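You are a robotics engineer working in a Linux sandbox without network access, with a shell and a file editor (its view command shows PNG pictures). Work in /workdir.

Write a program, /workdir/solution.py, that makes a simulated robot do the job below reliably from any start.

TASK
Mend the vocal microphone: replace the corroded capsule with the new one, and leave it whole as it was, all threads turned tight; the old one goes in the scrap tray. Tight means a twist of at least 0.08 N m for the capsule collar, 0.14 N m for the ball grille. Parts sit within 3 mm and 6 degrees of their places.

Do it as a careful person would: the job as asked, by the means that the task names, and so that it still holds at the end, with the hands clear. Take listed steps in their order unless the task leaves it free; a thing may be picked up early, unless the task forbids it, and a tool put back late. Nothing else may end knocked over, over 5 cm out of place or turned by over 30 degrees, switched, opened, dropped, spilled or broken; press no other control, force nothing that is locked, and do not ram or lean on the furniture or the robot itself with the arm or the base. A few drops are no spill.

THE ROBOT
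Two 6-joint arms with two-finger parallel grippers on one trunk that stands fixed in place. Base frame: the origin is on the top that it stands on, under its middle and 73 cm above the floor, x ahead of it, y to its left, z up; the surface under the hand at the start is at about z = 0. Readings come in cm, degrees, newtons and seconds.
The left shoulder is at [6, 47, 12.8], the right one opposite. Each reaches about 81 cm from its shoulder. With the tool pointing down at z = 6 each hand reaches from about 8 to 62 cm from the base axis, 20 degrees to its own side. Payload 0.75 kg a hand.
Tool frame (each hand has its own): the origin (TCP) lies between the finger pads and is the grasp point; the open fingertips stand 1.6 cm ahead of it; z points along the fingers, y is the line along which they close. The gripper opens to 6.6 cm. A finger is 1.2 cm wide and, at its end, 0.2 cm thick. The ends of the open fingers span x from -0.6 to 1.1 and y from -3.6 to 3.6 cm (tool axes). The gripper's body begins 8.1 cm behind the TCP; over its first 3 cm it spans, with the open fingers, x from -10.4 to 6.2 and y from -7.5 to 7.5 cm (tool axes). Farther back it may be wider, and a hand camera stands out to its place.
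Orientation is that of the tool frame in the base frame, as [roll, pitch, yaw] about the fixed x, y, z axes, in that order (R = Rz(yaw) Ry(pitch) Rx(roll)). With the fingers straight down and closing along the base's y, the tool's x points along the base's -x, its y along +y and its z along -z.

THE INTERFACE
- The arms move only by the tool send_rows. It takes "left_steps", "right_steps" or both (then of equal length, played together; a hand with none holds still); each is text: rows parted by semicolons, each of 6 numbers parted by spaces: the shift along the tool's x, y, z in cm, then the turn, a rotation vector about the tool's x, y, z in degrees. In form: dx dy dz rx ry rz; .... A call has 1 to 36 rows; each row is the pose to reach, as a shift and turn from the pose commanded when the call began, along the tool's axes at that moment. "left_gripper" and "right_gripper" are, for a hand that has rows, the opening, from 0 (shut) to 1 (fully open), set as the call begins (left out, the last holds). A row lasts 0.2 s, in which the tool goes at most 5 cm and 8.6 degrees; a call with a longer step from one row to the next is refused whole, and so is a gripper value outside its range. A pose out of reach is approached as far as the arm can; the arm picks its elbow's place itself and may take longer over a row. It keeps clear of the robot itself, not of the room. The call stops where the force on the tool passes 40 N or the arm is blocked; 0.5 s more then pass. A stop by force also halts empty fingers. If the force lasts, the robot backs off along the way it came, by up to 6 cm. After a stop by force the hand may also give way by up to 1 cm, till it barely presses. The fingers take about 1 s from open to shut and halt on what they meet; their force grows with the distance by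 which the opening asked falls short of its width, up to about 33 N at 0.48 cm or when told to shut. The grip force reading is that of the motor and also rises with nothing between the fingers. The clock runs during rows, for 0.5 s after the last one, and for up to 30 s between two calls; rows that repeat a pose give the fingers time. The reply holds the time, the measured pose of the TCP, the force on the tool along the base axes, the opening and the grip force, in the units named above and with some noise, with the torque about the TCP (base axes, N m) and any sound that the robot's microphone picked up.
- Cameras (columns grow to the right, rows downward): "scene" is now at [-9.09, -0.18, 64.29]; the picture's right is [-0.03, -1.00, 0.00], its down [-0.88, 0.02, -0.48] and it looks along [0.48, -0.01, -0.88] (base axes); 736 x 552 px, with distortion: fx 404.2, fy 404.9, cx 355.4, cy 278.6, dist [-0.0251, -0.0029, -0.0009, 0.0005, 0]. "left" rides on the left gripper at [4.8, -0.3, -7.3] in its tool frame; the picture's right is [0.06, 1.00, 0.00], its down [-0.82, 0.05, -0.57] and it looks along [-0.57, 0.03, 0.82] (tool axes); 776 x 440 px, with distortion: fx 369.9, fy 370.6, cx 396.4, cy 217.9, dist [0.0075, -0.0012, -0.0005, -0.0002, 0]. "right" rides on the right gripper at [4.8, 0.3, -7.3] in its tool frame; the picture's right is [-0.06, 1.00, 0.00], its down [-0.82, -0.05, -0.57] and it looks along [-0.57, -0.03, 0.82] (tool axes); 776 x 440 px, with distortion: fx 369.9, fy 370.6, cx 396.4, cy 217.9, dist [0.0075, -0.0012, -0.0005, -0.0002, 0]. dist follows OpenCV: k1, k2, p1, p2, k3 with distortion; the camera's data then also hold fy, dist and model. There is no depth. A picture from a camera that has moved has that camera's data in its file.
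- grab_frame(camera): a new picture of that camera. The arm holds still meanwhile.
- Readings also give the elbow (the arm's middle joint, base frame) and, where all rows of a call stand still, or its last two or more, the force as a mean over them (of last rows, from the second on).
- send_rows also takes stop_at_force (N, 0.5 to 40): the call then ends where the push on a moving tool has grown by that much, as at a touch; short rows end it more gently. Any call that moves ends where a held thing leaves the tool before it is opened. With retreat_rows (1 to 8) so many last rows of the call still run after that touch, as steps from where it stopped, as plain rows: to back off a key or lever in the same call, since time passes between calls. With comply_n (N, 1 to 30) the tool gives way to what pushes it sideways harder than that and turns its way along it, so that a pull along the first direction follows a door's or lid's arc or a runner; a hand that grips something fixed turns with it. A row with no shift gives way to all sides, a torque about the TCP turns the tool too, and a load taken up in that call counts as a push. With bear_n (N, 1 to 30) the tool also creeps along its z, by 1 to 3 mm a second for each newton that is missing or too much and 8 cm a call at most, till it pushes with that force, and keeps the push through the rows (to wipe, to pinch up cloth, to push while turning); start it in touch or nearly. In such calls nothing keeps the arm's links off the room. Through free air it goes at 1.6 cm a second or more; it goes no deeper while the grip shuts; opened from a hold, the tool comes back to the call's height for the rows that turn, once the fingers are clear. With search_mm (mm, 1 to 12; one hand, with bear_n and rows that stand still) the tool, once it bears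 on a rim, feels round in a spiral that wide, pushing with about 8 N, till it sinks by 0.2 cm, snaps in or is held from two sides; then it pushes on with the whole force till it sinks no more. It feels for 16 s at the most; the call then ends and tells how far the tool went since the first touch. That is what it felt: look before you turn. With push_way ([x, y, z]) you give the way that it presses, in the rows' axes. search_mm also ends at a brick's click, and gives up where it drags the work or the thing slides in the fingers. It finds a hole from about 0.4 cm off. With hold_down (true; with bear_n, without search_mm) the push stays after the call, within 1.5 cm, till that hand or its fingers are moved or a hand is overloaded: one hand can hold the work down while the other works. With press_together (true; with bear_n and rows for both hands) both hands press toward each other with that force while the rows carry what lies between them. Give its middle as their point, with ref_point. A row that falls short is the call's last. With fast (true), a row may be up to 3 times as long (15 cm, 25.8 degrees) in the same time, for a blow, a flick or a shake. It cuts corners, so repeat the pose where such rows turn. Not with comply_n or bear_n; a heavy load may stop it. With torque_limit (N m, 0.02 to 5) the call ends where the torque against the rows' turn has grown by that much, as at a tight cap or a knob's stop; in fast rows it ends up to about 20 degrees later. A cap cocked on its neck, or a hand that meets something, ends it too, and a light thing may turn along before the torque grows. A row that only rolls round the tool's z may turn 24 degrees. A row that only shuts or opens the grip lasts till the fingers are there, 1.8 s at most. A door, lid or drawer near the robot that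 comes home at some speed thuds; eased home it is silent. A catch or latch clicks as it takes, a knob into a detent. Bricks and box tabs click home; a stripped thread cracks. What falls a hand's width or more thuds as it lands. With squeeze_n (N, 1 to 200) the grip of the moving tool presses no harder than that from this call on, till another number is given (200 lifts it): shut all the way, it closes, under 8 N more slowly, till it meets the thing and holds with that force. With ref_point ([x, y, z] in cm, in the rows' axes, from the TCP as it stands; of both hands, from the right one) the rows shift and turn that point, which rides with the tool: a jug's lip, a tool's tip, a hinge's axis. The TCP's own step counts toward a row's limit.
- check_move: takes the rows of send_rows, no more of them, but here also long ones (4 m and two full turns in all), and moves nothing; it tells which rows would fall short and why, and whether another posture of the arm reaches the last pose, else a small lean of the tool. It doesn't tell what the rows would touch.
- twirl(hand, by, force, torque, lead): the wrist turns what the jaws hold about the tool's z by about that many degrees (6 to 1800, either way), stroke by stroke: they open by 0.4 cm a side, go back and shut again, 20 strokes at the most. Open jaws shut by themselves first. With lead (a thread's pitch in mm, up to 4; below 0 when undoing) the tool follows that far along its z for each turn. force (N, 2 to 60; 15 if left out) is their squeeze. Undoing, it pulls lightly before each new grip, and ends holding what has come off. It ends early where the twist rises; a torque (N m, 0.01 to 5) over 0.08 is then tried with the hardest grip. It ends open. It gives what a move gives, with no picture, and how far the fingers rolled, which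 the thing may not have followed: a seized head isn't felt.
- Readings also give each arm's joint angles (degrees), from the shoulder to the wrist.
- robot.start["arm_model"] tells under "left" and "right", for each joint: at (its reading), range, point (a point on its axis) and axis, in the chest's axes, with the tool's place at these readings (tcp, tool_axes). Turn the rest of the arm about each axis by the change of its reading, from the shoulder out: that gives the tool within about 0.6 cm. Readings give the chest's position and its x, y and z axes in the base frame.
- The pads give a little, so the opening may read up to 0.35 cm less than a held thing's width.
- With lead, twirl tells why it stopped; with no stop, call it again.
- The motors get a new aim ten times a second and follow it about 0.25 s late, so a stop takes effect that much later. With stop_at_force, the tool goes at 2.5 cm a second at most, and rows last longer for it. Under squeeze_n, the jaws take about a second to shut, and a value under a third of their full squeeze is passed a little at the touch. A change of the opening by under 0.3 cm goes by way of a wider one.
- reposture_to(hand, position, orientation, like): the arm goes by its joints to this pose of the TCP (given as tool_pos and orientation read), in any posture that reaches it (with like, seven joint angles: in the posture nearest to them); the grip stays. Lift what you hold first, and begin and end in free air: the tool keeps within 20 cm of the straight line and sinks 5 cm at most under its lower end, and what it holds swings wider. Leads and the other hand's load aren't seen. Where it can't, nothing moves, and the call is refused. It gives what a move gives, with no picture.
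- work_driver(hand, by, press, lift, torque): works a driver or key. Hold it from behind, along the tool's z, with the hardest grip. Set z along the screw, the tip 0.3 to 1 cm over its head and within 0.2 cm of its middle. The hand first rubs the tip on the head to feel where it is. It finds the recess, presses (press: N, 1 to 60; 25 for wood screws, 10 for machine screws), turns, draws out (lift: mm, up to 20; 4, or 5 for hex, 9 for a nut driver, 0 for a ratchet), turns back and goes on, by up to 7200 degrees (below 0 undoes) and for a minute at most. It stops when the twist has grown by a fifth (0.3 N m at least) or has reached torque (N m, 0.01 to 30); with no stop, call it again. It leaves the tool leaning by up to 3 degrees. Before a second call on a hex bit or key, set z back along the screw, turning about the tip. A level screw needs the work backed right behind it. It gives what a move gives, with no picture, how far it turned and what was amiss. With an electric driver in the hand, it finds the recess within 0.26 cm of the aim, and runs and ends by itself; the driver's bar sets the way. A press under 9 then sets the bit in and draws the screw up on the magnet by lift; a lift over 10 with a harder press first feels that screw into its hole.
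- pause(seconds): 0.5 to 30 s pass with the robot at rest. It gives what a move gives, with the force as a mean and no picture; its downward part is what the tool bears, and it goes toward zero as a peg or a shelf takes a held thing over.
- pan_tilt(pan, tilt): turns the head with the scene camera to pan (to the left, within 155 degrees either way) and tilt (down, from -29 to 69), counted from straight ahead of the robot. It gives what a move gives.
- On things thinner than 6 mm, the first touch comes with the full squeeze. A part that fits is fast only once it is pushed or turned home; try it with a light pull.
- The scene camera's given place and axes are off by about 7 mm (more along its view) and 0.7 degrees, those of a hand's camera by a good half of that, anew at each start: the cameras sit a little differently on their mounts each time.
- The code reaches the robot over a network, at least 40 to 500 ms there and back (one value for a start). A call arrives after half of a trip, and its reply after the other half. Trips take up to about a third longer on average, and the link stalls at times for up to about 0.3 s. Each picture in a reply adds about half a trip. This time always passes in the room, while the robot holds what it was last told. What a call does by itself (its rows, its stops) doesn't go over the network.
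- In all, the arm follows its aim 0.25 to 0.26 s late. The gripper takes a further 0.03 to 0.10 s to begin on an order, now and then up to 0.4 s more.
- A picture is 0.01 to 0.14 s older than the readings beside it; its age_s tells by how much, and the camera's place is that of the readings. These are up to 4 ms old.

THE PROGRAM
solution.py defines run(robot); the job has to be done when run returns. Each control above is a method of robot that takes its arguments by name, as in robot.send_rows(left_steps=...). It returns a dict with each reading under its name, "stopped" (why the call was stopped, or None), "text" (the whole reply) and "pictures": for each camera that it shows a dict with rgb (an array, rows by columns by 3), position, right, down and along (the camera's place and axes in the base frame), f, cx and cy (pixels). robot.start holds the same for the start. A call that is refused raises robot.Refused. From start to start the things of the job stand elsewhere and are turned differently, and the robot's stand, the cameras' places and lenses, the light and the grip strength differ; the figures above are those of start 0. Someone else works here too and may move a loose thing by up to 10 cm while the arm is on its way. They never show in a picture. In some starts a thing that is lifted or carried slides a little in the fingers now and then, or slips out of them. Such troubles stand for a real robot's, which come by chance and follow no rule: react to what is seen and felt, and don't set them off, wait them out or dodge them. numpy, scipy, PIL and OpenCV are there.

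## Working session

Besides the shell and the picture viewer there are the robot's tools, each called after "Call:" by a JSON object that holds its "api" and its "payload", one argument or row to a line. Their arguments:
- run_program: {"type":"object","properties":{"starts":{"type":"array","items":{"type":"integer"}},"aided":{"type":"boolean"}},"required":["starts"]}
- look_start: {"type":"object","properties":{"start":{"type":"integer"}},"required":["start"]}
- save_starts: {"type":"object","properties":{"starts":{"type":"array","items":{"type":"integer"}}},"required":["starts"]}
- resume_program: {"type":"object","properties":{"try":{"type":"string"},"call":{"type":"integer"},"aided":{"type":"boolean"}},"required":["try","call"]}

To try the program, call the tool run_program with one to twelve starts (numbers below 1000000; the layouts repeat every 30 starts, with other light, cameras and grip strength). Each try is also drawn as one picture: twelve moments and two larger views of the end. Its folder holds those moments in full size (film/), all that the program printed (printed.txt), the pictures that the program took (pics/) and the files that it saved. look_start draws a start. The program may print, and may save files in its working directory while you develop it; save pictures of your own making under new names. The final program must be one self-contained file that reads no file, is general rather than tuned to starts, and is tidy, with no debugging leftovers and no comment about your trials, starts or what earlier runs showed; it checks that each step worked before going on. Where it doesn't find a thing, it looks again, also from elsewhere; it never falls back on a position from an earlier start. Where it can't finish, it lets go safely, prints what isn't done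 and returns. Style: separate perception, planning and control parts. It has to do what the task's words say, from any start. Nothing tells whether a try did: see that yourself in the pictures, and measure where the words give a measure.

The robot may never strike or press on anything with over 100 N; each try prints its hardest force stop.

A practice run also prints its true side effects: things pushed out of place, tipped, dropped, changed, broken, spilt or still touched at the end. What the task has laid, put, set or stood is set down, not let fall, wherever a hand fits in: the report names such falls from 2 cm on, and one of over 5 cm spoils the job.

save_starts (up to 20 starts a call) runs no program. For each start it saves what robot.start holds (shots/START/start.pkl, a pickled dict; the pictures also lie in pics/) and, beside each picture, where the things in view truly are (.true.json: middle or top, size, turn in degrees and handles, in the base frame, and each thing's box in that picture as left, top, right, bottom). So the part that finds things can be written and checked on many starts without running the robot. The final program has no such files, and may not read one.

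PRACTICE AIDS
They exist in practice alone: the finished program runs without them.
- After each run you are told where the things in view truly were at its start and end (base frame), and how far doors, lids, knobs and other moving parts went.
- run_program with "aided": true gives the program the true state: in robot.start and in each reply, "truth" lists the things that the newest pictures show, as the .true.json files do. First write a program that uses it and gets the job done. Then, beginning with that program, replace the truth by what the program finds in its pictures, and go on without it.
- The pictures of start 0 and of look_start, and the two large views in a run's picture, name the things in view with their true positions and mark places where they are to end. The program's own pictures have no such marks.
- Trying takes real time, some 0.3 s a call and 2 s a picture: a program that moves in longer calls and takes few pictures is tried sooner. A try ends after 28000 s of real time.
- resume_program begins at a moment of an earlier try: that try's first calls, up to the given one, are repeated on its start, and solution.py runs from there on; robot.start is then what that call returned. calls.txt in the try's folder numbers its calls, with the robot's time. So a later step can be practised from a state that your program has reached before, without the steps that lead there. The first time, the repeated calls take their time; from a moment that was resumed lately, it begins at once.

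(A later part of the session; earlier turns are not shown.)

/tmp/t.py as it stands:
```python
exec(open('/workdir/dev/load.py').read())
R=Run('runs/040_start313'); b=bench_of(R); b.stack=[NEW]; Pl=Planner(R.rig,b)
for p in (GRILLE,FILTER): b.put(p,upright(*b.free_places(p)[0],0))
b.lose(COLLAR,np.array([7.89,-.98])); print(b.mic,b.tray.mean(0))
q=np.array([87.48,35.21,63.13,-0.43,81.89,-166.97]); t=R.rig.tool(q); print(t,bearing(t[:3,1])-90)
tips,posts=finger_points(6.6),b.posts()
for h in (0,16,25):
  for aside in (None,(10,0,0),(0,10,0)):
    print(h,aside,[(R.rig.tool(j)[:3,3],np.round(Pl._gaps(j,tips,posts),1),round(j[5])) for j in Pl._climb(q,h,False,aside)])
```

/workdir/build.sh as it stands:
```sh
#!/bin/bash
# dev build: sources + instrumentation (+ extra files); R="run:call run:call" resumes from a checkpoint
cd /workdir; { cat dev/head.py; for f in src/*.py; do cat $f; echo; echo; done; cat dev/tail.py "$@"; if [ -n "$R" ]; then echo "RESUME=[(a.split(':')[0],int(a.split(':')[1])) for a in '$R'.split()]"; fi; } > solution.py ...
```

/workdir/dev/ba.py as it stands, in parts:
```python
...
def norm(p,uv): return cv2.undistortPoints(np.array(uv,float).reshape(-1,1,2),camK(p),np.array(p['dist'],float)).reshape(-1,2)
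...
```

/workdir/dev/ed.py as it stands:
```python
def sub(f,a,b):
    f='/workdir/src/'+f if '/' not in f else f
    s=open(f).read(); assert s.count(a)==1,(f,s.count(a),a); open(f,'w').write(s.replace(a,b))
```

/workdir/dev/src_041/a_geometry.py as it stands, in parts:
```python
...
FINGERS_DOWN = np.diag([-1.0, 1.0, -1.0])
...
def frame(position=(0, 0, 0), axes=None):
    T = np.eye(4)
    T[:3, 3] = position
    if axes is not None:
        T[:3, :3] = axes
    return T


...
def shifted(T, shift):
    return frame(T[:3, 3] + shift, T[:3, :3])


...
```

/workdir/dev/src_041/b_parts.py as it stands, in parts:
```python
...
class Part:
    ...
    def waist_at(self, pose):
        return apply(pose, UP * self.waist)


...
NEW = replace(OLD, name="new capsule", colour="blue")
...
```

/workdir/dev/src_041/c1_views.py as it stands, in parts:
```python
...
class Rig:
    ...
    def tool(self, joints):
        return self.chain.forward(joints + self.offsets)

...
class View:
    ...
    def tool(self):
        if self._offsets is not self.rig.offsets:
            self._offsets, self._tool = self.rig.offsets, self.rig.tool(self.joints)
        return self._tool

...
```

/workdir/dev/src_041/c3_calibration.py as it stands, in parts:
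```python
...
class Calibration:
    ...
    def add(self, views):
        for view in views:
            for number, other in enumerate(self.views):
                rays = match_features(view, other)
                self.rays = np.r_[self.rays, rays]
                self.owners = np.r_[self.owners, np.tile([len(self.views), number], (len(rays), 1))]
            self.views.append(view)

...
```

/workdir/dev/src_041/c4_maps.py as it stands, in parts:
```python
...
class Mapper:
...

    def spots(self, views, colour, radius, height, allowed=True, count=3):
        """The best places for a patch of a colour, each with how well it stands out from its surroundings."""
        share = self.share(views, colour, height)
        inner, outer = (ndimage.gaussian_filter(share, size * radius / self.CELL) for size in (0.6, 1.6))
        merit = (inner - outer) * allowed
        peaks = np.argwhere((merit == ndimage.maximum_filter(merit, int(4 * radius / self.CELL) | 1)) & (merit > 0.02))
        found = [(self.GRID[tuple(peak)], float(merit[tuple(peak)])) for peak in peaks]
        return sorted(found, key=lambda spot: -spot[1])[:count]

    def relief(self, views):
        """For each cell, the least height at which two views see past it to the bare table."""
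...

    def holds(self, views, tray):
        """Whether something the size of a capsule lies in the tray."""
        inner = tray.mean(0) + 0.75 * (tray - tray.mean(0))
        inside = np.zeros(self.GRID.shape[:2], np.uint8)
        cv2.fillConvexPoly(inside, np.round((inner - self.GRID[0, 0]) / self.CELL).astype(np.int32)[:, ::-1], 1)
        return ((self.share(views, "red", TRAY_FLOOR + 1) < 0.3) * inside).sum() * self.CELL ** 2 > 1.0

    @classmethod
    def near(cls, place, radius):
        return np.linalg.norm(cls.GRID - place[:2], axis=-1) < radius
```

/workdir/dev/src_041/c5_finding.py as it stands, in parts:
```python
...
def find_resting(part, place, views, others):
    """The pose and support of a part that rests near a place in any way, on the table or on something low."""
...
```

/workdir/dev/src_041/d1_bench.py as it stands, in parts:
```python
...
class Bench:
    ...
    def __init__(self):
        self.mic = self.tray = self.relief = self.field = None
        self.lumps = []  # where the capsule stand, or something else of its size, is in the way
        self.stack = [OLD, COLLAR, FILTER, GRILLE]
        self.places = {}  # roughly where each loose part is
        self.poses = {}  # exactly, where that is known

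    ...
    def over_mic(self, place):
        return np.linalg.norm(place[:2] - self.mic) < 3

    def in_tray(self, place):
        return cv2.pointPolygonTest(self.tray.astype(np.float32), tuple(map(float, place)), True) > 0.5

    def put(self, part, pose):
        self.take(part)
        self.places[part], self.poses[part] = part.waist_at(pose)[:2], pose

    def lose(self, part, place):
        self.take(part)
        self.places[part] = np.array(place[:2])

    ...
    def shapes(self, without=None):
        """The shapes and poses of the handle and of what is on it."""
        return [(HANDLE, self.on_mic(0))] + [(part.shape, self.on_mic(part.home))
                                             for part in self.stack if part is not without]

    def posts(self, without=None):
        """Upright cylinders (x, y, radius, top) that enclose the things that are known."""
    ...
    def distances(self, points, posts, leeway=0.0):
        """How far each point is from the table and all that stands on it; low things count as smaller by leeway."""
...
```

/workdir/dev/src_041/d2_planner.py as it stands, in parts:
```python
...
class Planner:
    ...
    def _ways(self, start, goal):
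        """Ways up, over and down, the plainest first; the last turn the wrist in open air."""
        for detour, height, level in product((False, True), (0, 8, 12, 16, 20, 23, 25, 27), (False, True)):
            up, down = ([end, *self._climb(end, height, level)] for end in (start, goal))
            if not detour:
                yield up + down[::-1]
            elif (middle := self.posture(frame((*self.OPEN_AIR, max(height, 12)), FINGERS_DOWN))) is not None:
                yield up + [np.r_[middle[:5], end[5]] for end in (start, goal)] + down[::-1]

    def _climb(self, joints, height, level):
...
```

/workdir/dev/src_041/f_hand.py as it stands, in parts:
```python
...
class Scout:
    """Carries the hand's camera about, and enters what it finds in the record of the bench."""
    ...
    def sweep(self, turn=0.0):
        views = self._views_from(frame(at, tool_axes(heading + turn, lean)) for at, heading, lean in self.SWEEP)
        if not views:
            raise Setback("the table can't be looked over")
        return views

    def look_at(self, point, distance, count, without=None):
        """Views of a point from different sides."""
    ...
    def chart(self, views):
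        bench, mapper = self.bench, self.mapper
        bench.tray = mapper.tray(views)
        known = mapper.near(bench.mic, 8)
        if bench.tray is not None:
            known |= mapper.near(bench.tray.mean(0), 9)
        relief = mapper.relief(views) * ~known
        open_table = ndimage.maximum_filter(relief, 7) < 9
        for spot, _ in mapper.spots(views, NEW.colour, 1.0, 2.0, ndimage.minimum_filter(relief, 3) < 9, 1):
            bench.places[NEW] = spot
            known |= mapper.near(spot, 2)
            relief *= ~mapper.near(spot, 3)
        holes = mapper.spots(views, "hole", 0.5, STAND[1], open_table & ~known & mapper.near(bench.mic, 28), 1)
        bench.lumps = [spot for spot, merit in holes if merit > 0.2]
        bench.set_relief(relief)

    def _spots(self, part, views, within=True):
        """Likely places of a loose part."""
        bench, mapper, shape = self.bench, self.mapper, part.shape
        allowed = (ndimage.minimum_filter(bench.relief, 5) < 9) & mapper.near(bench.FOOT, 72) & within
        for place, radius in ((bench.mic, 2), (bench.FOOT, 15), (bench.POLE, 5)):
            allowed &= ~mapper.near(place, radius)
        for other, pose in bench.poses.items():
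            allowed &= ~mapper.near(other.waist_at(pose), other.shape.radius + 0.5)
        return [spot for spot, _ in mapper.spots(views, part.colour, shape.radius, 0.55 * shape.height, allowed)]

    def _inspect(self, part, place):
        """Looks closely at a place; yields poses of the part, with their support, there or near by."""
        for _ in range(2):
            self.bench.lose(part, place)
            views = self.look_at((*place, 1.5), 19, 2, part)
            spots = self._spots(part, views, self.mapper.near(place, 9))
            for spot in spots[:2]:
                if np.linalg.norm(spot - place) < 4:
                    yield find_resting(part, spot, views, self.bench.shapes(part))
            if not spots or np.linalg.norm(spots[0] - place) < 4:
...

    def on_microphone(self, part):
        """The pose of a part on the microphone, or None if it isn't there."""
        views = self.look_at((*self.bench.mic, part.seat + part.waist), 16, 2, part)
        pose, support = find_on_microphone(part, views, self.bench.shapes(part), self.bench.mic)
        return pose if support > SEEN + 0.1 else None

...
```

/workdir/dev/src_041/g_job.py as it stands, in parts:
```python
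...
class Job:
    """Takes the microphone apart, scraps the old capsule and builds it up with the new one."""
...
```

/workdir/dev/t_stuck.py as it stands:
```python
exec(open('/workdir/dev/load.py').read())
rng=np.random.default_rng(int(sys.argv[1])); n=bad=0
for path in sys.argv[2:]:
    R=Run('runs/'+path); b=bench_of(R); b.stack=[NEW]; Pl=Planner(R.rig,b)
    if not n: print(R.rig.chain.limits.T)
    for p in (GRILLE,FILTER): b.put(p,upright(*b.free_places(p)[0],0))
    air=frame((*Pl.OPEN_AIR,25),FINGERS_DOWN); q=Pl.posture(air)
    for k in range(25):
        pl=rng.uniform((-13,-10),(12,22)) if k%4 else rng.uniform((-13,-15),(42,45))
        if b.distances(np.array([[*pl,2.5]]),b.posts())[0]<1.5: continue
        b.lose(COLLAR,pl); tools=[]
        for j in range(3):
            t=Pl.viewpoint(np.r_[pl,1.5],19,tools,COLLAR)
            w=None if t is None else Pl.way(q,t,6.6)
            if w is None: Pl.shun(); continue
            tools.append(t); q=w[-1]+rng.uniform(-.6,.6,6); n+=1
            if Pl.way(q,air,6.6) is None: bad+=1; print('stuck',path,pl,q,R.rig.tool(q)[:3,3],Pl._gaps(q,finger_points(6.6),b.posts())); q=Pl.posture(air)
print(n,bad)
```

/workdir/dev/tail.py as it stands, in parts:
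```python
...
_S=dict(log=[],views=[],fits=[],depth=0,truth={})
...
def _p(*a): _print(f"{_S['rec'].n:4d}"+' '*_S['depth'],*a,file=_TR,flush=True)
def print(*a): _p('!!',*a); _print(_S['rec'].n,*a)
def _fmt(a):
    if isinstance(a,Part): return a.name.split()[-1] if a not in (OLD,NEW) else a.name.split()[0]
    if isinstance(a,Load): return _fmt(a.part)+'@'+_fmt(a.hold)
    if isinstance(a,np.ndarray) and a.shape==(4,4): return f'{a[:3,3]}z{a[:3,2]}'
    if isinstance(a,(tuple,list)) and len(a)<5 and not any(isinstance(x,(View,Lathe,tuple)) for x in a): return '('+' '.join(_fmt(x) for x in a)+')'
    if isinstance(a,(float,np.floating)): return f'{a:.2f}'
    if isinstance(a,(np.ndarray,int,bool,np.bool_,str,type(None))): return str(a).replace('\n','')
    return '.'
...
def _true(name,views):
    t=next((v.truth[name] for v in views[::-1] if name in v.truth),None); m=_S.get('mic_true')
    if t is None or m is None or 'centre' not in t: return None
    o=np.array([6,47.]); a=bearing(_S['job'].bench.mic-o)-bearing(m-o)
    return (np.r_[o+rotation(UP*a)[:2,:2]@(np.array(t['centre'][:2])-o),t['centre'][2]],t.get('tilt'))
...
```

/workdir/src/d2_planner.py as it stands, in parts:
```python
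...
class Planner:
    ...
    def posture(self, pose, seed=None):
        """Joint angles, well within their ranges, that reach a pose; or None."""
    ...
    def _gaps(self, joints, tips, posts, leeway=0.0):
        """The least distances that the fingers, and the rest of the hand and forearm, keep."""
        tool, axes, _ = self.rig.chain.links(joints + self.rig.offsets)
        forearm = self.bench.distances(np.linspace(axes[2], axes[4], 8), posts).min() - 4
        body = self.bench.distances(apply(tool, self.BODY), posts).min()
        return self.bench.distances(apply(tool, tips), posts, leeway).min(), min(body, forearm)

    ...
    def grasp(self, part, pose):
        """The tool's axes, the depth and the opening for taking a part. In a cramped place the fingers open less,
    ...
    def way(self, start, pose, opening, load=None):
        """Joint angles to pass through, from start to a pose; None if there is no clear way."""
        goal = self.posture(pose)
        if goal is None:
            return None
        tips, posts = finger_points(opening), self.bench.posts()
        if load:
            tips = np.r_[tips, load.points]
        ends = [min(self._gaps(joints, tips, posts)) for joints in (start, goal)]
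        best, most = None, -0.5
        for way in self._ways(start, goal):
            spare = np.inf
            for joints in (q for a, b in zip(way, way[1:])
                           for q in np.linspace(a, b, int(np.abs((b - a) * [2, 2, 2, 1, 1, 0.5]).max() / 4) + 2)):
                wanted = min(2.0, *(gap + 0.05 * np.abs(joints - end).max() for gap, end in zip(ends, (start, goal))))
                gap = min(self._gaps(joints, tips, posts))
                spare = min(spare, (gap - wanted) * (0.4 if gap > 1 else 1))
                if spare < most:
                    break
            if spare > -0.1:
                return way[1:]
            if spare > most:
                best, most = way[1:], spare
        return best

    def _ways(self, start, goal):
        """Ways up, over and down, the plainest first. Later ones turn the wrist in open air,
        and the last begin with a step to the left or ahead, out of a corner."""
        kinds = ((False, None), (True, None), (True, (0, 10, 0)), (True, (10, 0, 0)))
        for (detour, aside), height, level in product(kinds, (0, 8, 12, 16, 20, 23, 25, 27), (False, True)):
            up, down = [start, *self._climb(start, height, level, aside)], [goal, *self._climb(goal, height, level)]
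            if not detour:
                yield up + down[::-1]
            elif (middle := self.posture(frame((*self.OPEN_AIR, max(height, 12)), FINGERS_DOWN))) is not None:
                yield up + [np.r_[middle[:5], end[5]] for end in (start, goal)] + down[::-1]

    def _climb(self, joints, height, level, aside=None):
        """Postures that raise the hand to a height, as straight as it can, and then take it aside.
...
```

```bash
cd /workdir; cp dev/src_041/d2_planner.py src/; cat > /tmp/e1.py <<'E'
exec(open('/workdir/dev/ed.py').read())
sub('d2_planner.py','''        """Ways up, over and down, the plainest first; the last turn the wrist in open air."""
        for detour, height, level in product((False, True), (0, 8, 12, 16, 20, 23, 25, 27), (False, True)):
            up, down = ([end, *self._climb(end, height, level)] for end in (start, goal))
            if not detour:
                yield up + down[::-1]
            elif (middle := self.posture(frame((*self.OPEN_AIR, max(height, 12)), FINGERS_DOWN))) is not None:
                yield up + [np.r_[middle[:5], end[5]] for end in (start, goal)] + down[::-1]
''','''        """Ways up, over and down, the plainest first. Later ones turn the wrist in open air,
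        and the last get there by a step to the left or ahead, out of a corner."""
        here, air = self.rig.tool(start)[:2, 3], self.OPEN_AIR
        routes = ((), (air,), (here + (0, 10), air), (here + (10, 0), air))
        for route, height, level in product(routes, (0, 8, 12, 16, 20, 23, 25, 27), (False, True)):
            up, down = ([end, *self._climb(end, height, level)] for end in (start, goal))
            stops = [self.posture(frame((*place, max(height, 12)), FINGERS_DOWN)) for place in route]
            if all(stop is not None for stop in stops):
                over = [np.r_[stop[:5], start[5]] for stop in stops] + [np.r_[stop[:5], goal[5]] for stop in stops[-1:]]
                yield up + over + down[::-1]
''')

sub('c4_maps.py','''    @classmethod
    def near(cls, place, radius):
        return np.linalg.norm(cls.GRID - place[:2], axis=-1) < radius
''','''    @classmethod
    def away(cls, place):
        return np.linalg.norm(cls.GRID - place[:2], axis=-1)

    @classmethod
    def near(cls, place, radius):
        return cls.away(place) < radius
''')
sub('c4_maps.py','radius, height, allowed=True, count=3)','radius, height, weight=1.0, count=3)')
sub('c4_maps.py','(inner - outer) * allowed','(inner - outer) * weight')
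sub('d1_bench.py','self.mic = self.tray = self.relief = self.field = None\n','self.mic = self.tray = self.relief = self.field = None\n        self.bare = None  # the cells of the table that had nothing on or near them at first\n')
sub('f_hand.py','''        relief = mapper.relief(views) * ~known
''','''        relief = mapper.relief(views)
        bench.bare = ndimage.maximum_filter(relief, 7) == 0
        relief *= ~known
''')
s=open('/workdir/src/f_hand.py').read()
a=s.index('    def _spots('); b=s.index('    def on_microphone(')
s=s[:a]+'''    def _spots(self, part, views, within=True):
        """Likely places of a loose part. Its colour counts for less where other things may have caused it."""
        bench, mapper, shape = self.bench, self.mapper, part.shape
        allowed = (ndimage.minimum_filter(bench.relief, 5) < 9) & mapper.near(bench.FOOT, 72) & within
        for place, radius in ((bench.mic, 2), (bench.FOOT, 15), (bench.POLE, 5)):
            allowed &= ~mapper.near(place, radius)
        weight = allowed * np.where(bench.bare, 1.0, 0.3)
        for other, pose in bench.poses.items():
            weight *= np.clip((mapper.away(other.waist_at(pose)) - other.shape.radius) / other.shape.height, 0, 1)
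        return [spot for spot, _ in mapper.spots(views, part.colour, shape.radius, 0.55 * shape.height, weight)]

    def _inspect(self, part, place):
        """Looks closely at a place; returns poses of the part there, with their support."""
        self.bench.lose(part, place)
        views = self.look_at((*place, 1.5), 19, 3, part)
        return [find_resting(part, spot, views, self.bench.shapes(part))
                for spot in self._spots(part, views, self.mapper.near(place, 4))[:2]]

'''+s[b:]
open('/workdir/src/f_hand.py','w').write(s)
E
python3 /tmp/e1.py
cat > dev/moves.py <<'E'

# ---- practice only: give the robot a wrong memory of a part's place, to exercise the search
_M=dict(rng=None,done=set())
def _take(s,part,_f=Job.take):
    b=s.bench
    if _M['rng'] is None: _M['rng']=np.random.default_rng(int(_S['rec'].start['pictures']['left']['rgb'].sum()))
    if part in b.poses and part not in _M['done'] and not b.over_mic(b.places[part]):
        _M['done'].add(part); true=b.poses[part]
        if part is NEW: s.scout.sweep()
        for _ in range(200):
            a=_M['rng'].uniform(0,7); pose=shifted(true,_M['rng'].uniform(4,10)*np.array([np.cos(a),np.sin(a),0]))
            if b.distances(np.array([[*pose[:2,3],2.5]]),b.posts(part))[0]>2.4 and np.linalg.norm(pose[:2,3]-b.mic)>8 and not b.in_tray(pose[:2,3]) and s.planner.grasp(part,pose) is not None:
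                _p('FAKE',_fmt(part),true[:2,3],'->',pose[:2,3]); b.put(part,pose); break
    return _f(s,part)
Job.take=_take
def _sp(s,part,views,within=True,_f=Scout._spots):
    r=_f(s,part,views,within); t=_true(part.name,views); _p('spots',_fmt(part),len(views),r,'true',t and t[0][:2])
    _S['fits'].append(dict(kind='spots',part=part.name,views=[v.number for v in views],true=t,spots=r,bare=s.bench.bare,poses={p.name:q for p,q in s.bench.poses.items()},local=within is not True)); return r
Scout._spots=_sp
E
./build.sh dev/moves.py; awk 'length>120' src/*.py
(time python3 dev/t_stuck.py 2 046_start70219 040_start310 040_start311 040_start312) > /tmp/s0 2>&1 &
(time python3 dev/t_stuck.py 1 040_start313 040_start314 040_start318 040_start319) > /tmp/s1 2>&1; wait; cat /tmp/s0 /tmp/s1
```

```text
[[-175. -104.    2. -175. -105. -175.]
 [ 175.   70.  178.  175.  126.  175.]]
124 0

real	3m27.960s
user	3m25.983s
sys	0m0.116s
[[-175. -104.    2. -175. -105. -175.]
 [ 175.   70.  178.  175.  126.  175.]]
stuck 040_start313 [ 7.89 -0.98] [  87.48   35.21   63.13   -0.43   81.89 -166.97] [ 8.35 -4.29  9.55] (np.float64(0.992256043567302), np.float64(1.080510310169025))
168 1

real	3m58.050s
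user	3m55.660s
sys	0m0.128s
```

```bash
cd /workdir; cat >> /tmp/t.py <<'E'
air=Pl.posture(frame((*Pl.OPEN_AIR,25),FINGERS_DOWN)); print(air)
for i,w in enumerate(Pl._ways(q,air)):
    g=[(min(Pl._gaps(j,tips,posts)),k,R.rig.tool(j)[:3,3],Pl._gaps(j,tips,posts)) for k,(a,c) in enumerate(zip(w,w[1:])) for j in np.linspace(a,c,12)]
    m=min(g,key=lambda x:x[0]); print(i,len(w),'%.2f'%m[0],m[1:3],np.round(m[3],1))
E
python3 /tmp/t.py | tail -42
```

```text
[19.22  0.  ] [ 18.26 -12.54]
[[ 0.25 -0.97  0.    8.36]
 [-0.97 -0.25  0.02 -4.29]
 [-0.02 -0.01 -1.    9.55]
 [ 0.    0.    0.    1.  ]] -255.77863165438944Traceback (most recent call last):
  File "/tmp/t.py", line 9, in <module>
    print(h,aside,[(R.rig.tool(j)[:3,3],np.round(Pl._gaps(j,tips,posts),1),round(j[5])) for j in Pl._climb(q,h,False,aside)])
                                                                                                 ~~~~~~~~~^^^^^^^^^^^^^^^^^
TypeError: Planner._climb() takes 4 positional arguments but 5 were given
```

```bash
cd /workdir; sed -i '7,9d' /tmp/t.py; python3 /tmp/t.py | tail -66
```

```text
[19.22  0.  ] [ 18.26 -12.54]
[[ 0.25 -0.97  0.    8.36]
 [-0.97 -0.25  0.02 -4.29]
 [-0.02 -0.01 -1.    9.55]
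 [ 0.    0.    0.    1.  ]] -255.77863165438944
[ 64.33 -14.98 101.5   -0.07  92.79  65.61]
0 2 -1.71 (0, array([13.13,  1.57, 15.83])) [ 4.  -1.7]
1 4 -1.69 (1, array([13.11,  1.6 , 15.77])) [ 4.  -1.7]
2 2 -1.71 (0, array([13.13,  1.57, 15.83])) [ 4.  -1.7]
3 4 -1.69 (1, array([13.11,  1.6 , 15.77])) [ 4.  -1.7]
4 3 -1.73 (1, array([13.11,  1.68, 17.57])) [ 4.4 -1.7]
5 5 -1.69 (2, array([13.1 ,  1.71, 17.51])) [ 4.4 -1.7]
6 4 -1.73 (2, array([13.1 ,  1.74, 20.47])) [ 5.3 -1.7]
7 6 -1.69 (3, array([13.08,  1.79, 20.41])) [ 5.3 -1.7]
8 4 -1.71 (2, array([13.13,  1.57, 23.51])) [ 7.2 -1.7]
9 6 -1.69 (3, array([13.11,  1.65, 23.43])) [ 7.2 -1.7]
10 5 -1.55 (3, array([13.2 ,  1.11, 26.04])) [ 7.4 -1.5]
11 7 -1.63 (4, array([13.17,  1.27, 25.9 ])) [ 7.4 -1.6]
12 5 -1.32 (3, array([12.91,  2.94, 27.05])) [ 7.  -1.3]
13 7 -1.09 (4, array([12.89,  3.04, 26.95])) [ 6.9 -1.1]
14 7 -2.63 (3, array([ 8.15,  0.21, 26.59])) [-0.6 -2.6]
15 9 -2.64 (4, array([ 8.16,  0.07, 27.08])) [-0.6 -2.6]
16 4 -0.07 (0, array([13.12,  1.63, 11.9 ])) [-0.1  2.4]
17 6 0.04 (1, array([13.11,  1.68, 11.85])) [0.  2.5]
18 4 -0.07 (0, array([13.12,  1.63, 11.9 ])) [-0.1  2.4]
19 6 0.04 (1, array([13.11,  1.68, 11.85])) [0.  2.5]
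20 5 0.43 (1, array([13.13,  1.54, 13.62])) [0.4 2.4]
21 7 0.48 (2, array([13.12,  1.6 , 13.57])) [0.5 2.5]
22 6 0.68 (2, array([10.1 , -2.55, 16.76])) [1.4 0.7]
23 8 0.57 (3, array([10.09, -2.51, 16.73])) [1.4 0.6]
24 6 0.74 (2, array([10.11, -2.62, 20.87])) [1.4 0.7]
25 8 0.62 (3, array([10.1 , -2.58, 20.83])) [1.4 0.6]
26 7 0.88 (3, array([10.12, -2.79, 24.02])) [1.5 0.9]
27 9 0.73 (4, array([10.11, -2.71, 23.96])) [1.5 0.7]
28 7 -0.62 (2, array([ 8.27, -2.29, 25.  ])) [-0.4 -0.6]
29 9 -0.75 (3, array([ 8.27, -2.29, 25.  ])) [-0.5 -0.7]
30 9 -2.63 (3, array([ 8.15,  0.21, 26.59])) [-0.6 -2.6]
31 11 -2.64 (4, array([ 8.16,  0.07, 27.08])) [-0.6 -2.6]
32 5 -2.35 (0, array([ 8.41, -0.13, 11.08])) [-0.4 -2.3]
33 7 -2.35 (1, array([ 8.4 , -0.09, 11.06])) [-0.4 -2.4]
34 5 -2.35 (0, array([ 8.41, -0.13, 11.08])) [-0.4 -2.3]
35 7 -2.35 (1, array([ 8.4 , -0.09, 11.06])) [-0.4 -2.4]
36 6 -2.32 (1, array([ 8.41, -0.2 , 12.38])) [-0.4 -2.3]
37 8 -2.34 (2, array([ 8.41, -0.16, 12.35])) [-0.4 -2.3]
38 7 -2.30 (2, array([ 8.42, -0.26, 16.47])) [-0.4 -2.3]
39 9 -2.33 (3, array([ 8.41, -0.21, 16.44])) [-0.4 -2.3]
40 7 -2.23 (2, array([ 8.43, -0.39, 20.61])) [-0.5 -2.2]
41 9 -2.29 (3, array([ 8.42, -0.32, 20.56])) [-0.4 -2.3]
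42 8 -2.31 (3, array([ 8.44,  0.26, 23.85])) [-0.3 -2.3]
43 10 -2.21 (4, array([ 8.43,  0.39, 23.75])) [-0.2 -2.2]
44 8 -2.43 (3, array([ 8.35,  0.14, 25.49])) [-0.4 -2.4]
45 10 -2.36 (4, array([ 8.34,  0.2 , 25.44])) [-0.4 -2.4]
46 10 -2.63 (3, array([ 8.15,  0.21, 26.59])) [-0.6 -2.6]
47 12 -2.64 (4, array([ 8.16,  0.07, 27.08])) [-0.6 -2.6]
48 5 0.17 (1, array([19.7 ,  1.76, 13.8 ])) [0.2 4.3]
49 7 0.15 (1, array([14.7 , -4.57, 11.11])) [0.2 2.8]
50 5 0.17 (1, array([19.7 ,  1.76, 13.8 ])) [0.2 4.3]
51 7 0.15 (1, array([14.7 , -4.57, 11.11])) [0.2 2.8]
52 6 0.17 (2, array([19.7 ,  1.76, 13.8 ])) [0.2 4.3]
53 8 0.17 (3, array([19.7 ,  1.76, 13.8 ])) [0.2 4.3]
54 7 1.00 (0, array([ 8.36, -4.29, 11.  ])) [1.  1.1]
55 9 0.91 (2, array([ 8.36, -4.29, 16.  ])) [0.9 1.2]
56 7 1.00 (0, array([ 8.36, -4.29, 15.  ])) [1.  1.1]
57 9 0.91 (2, array([ 8.36, -4.29, 20.  ])) [0.9 1.2]
```

```bash
cd /workdir; cat > /tmp/e1.py <<'E'
exec(open('/workdir/dev/ed.py').read())
sub('d2_planner.py','''        best, most = None, -0.5
''','''        best, most, least_gap = None, -0.5, np.clip(ends[0] - 0.2, 0.6, 1)
''')
sub('d2_planner.py','(0.4 if gap > 1 else 1)','(0.35 if gap > least_gap else 1)')
E
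python3 /tmp/e1.py; sed -i '/^for i,w in/,$d' /tmp/t.py; echo 'print(len(Pl.way(q,frame((*Pl.OPEN_AIR,25),FINGERS_DOWN),6.6)))' >> /tmp/t.py; python3 /tmp/t.py | tail -1; ./build.sh dev/moves.py
```

```text
6
```

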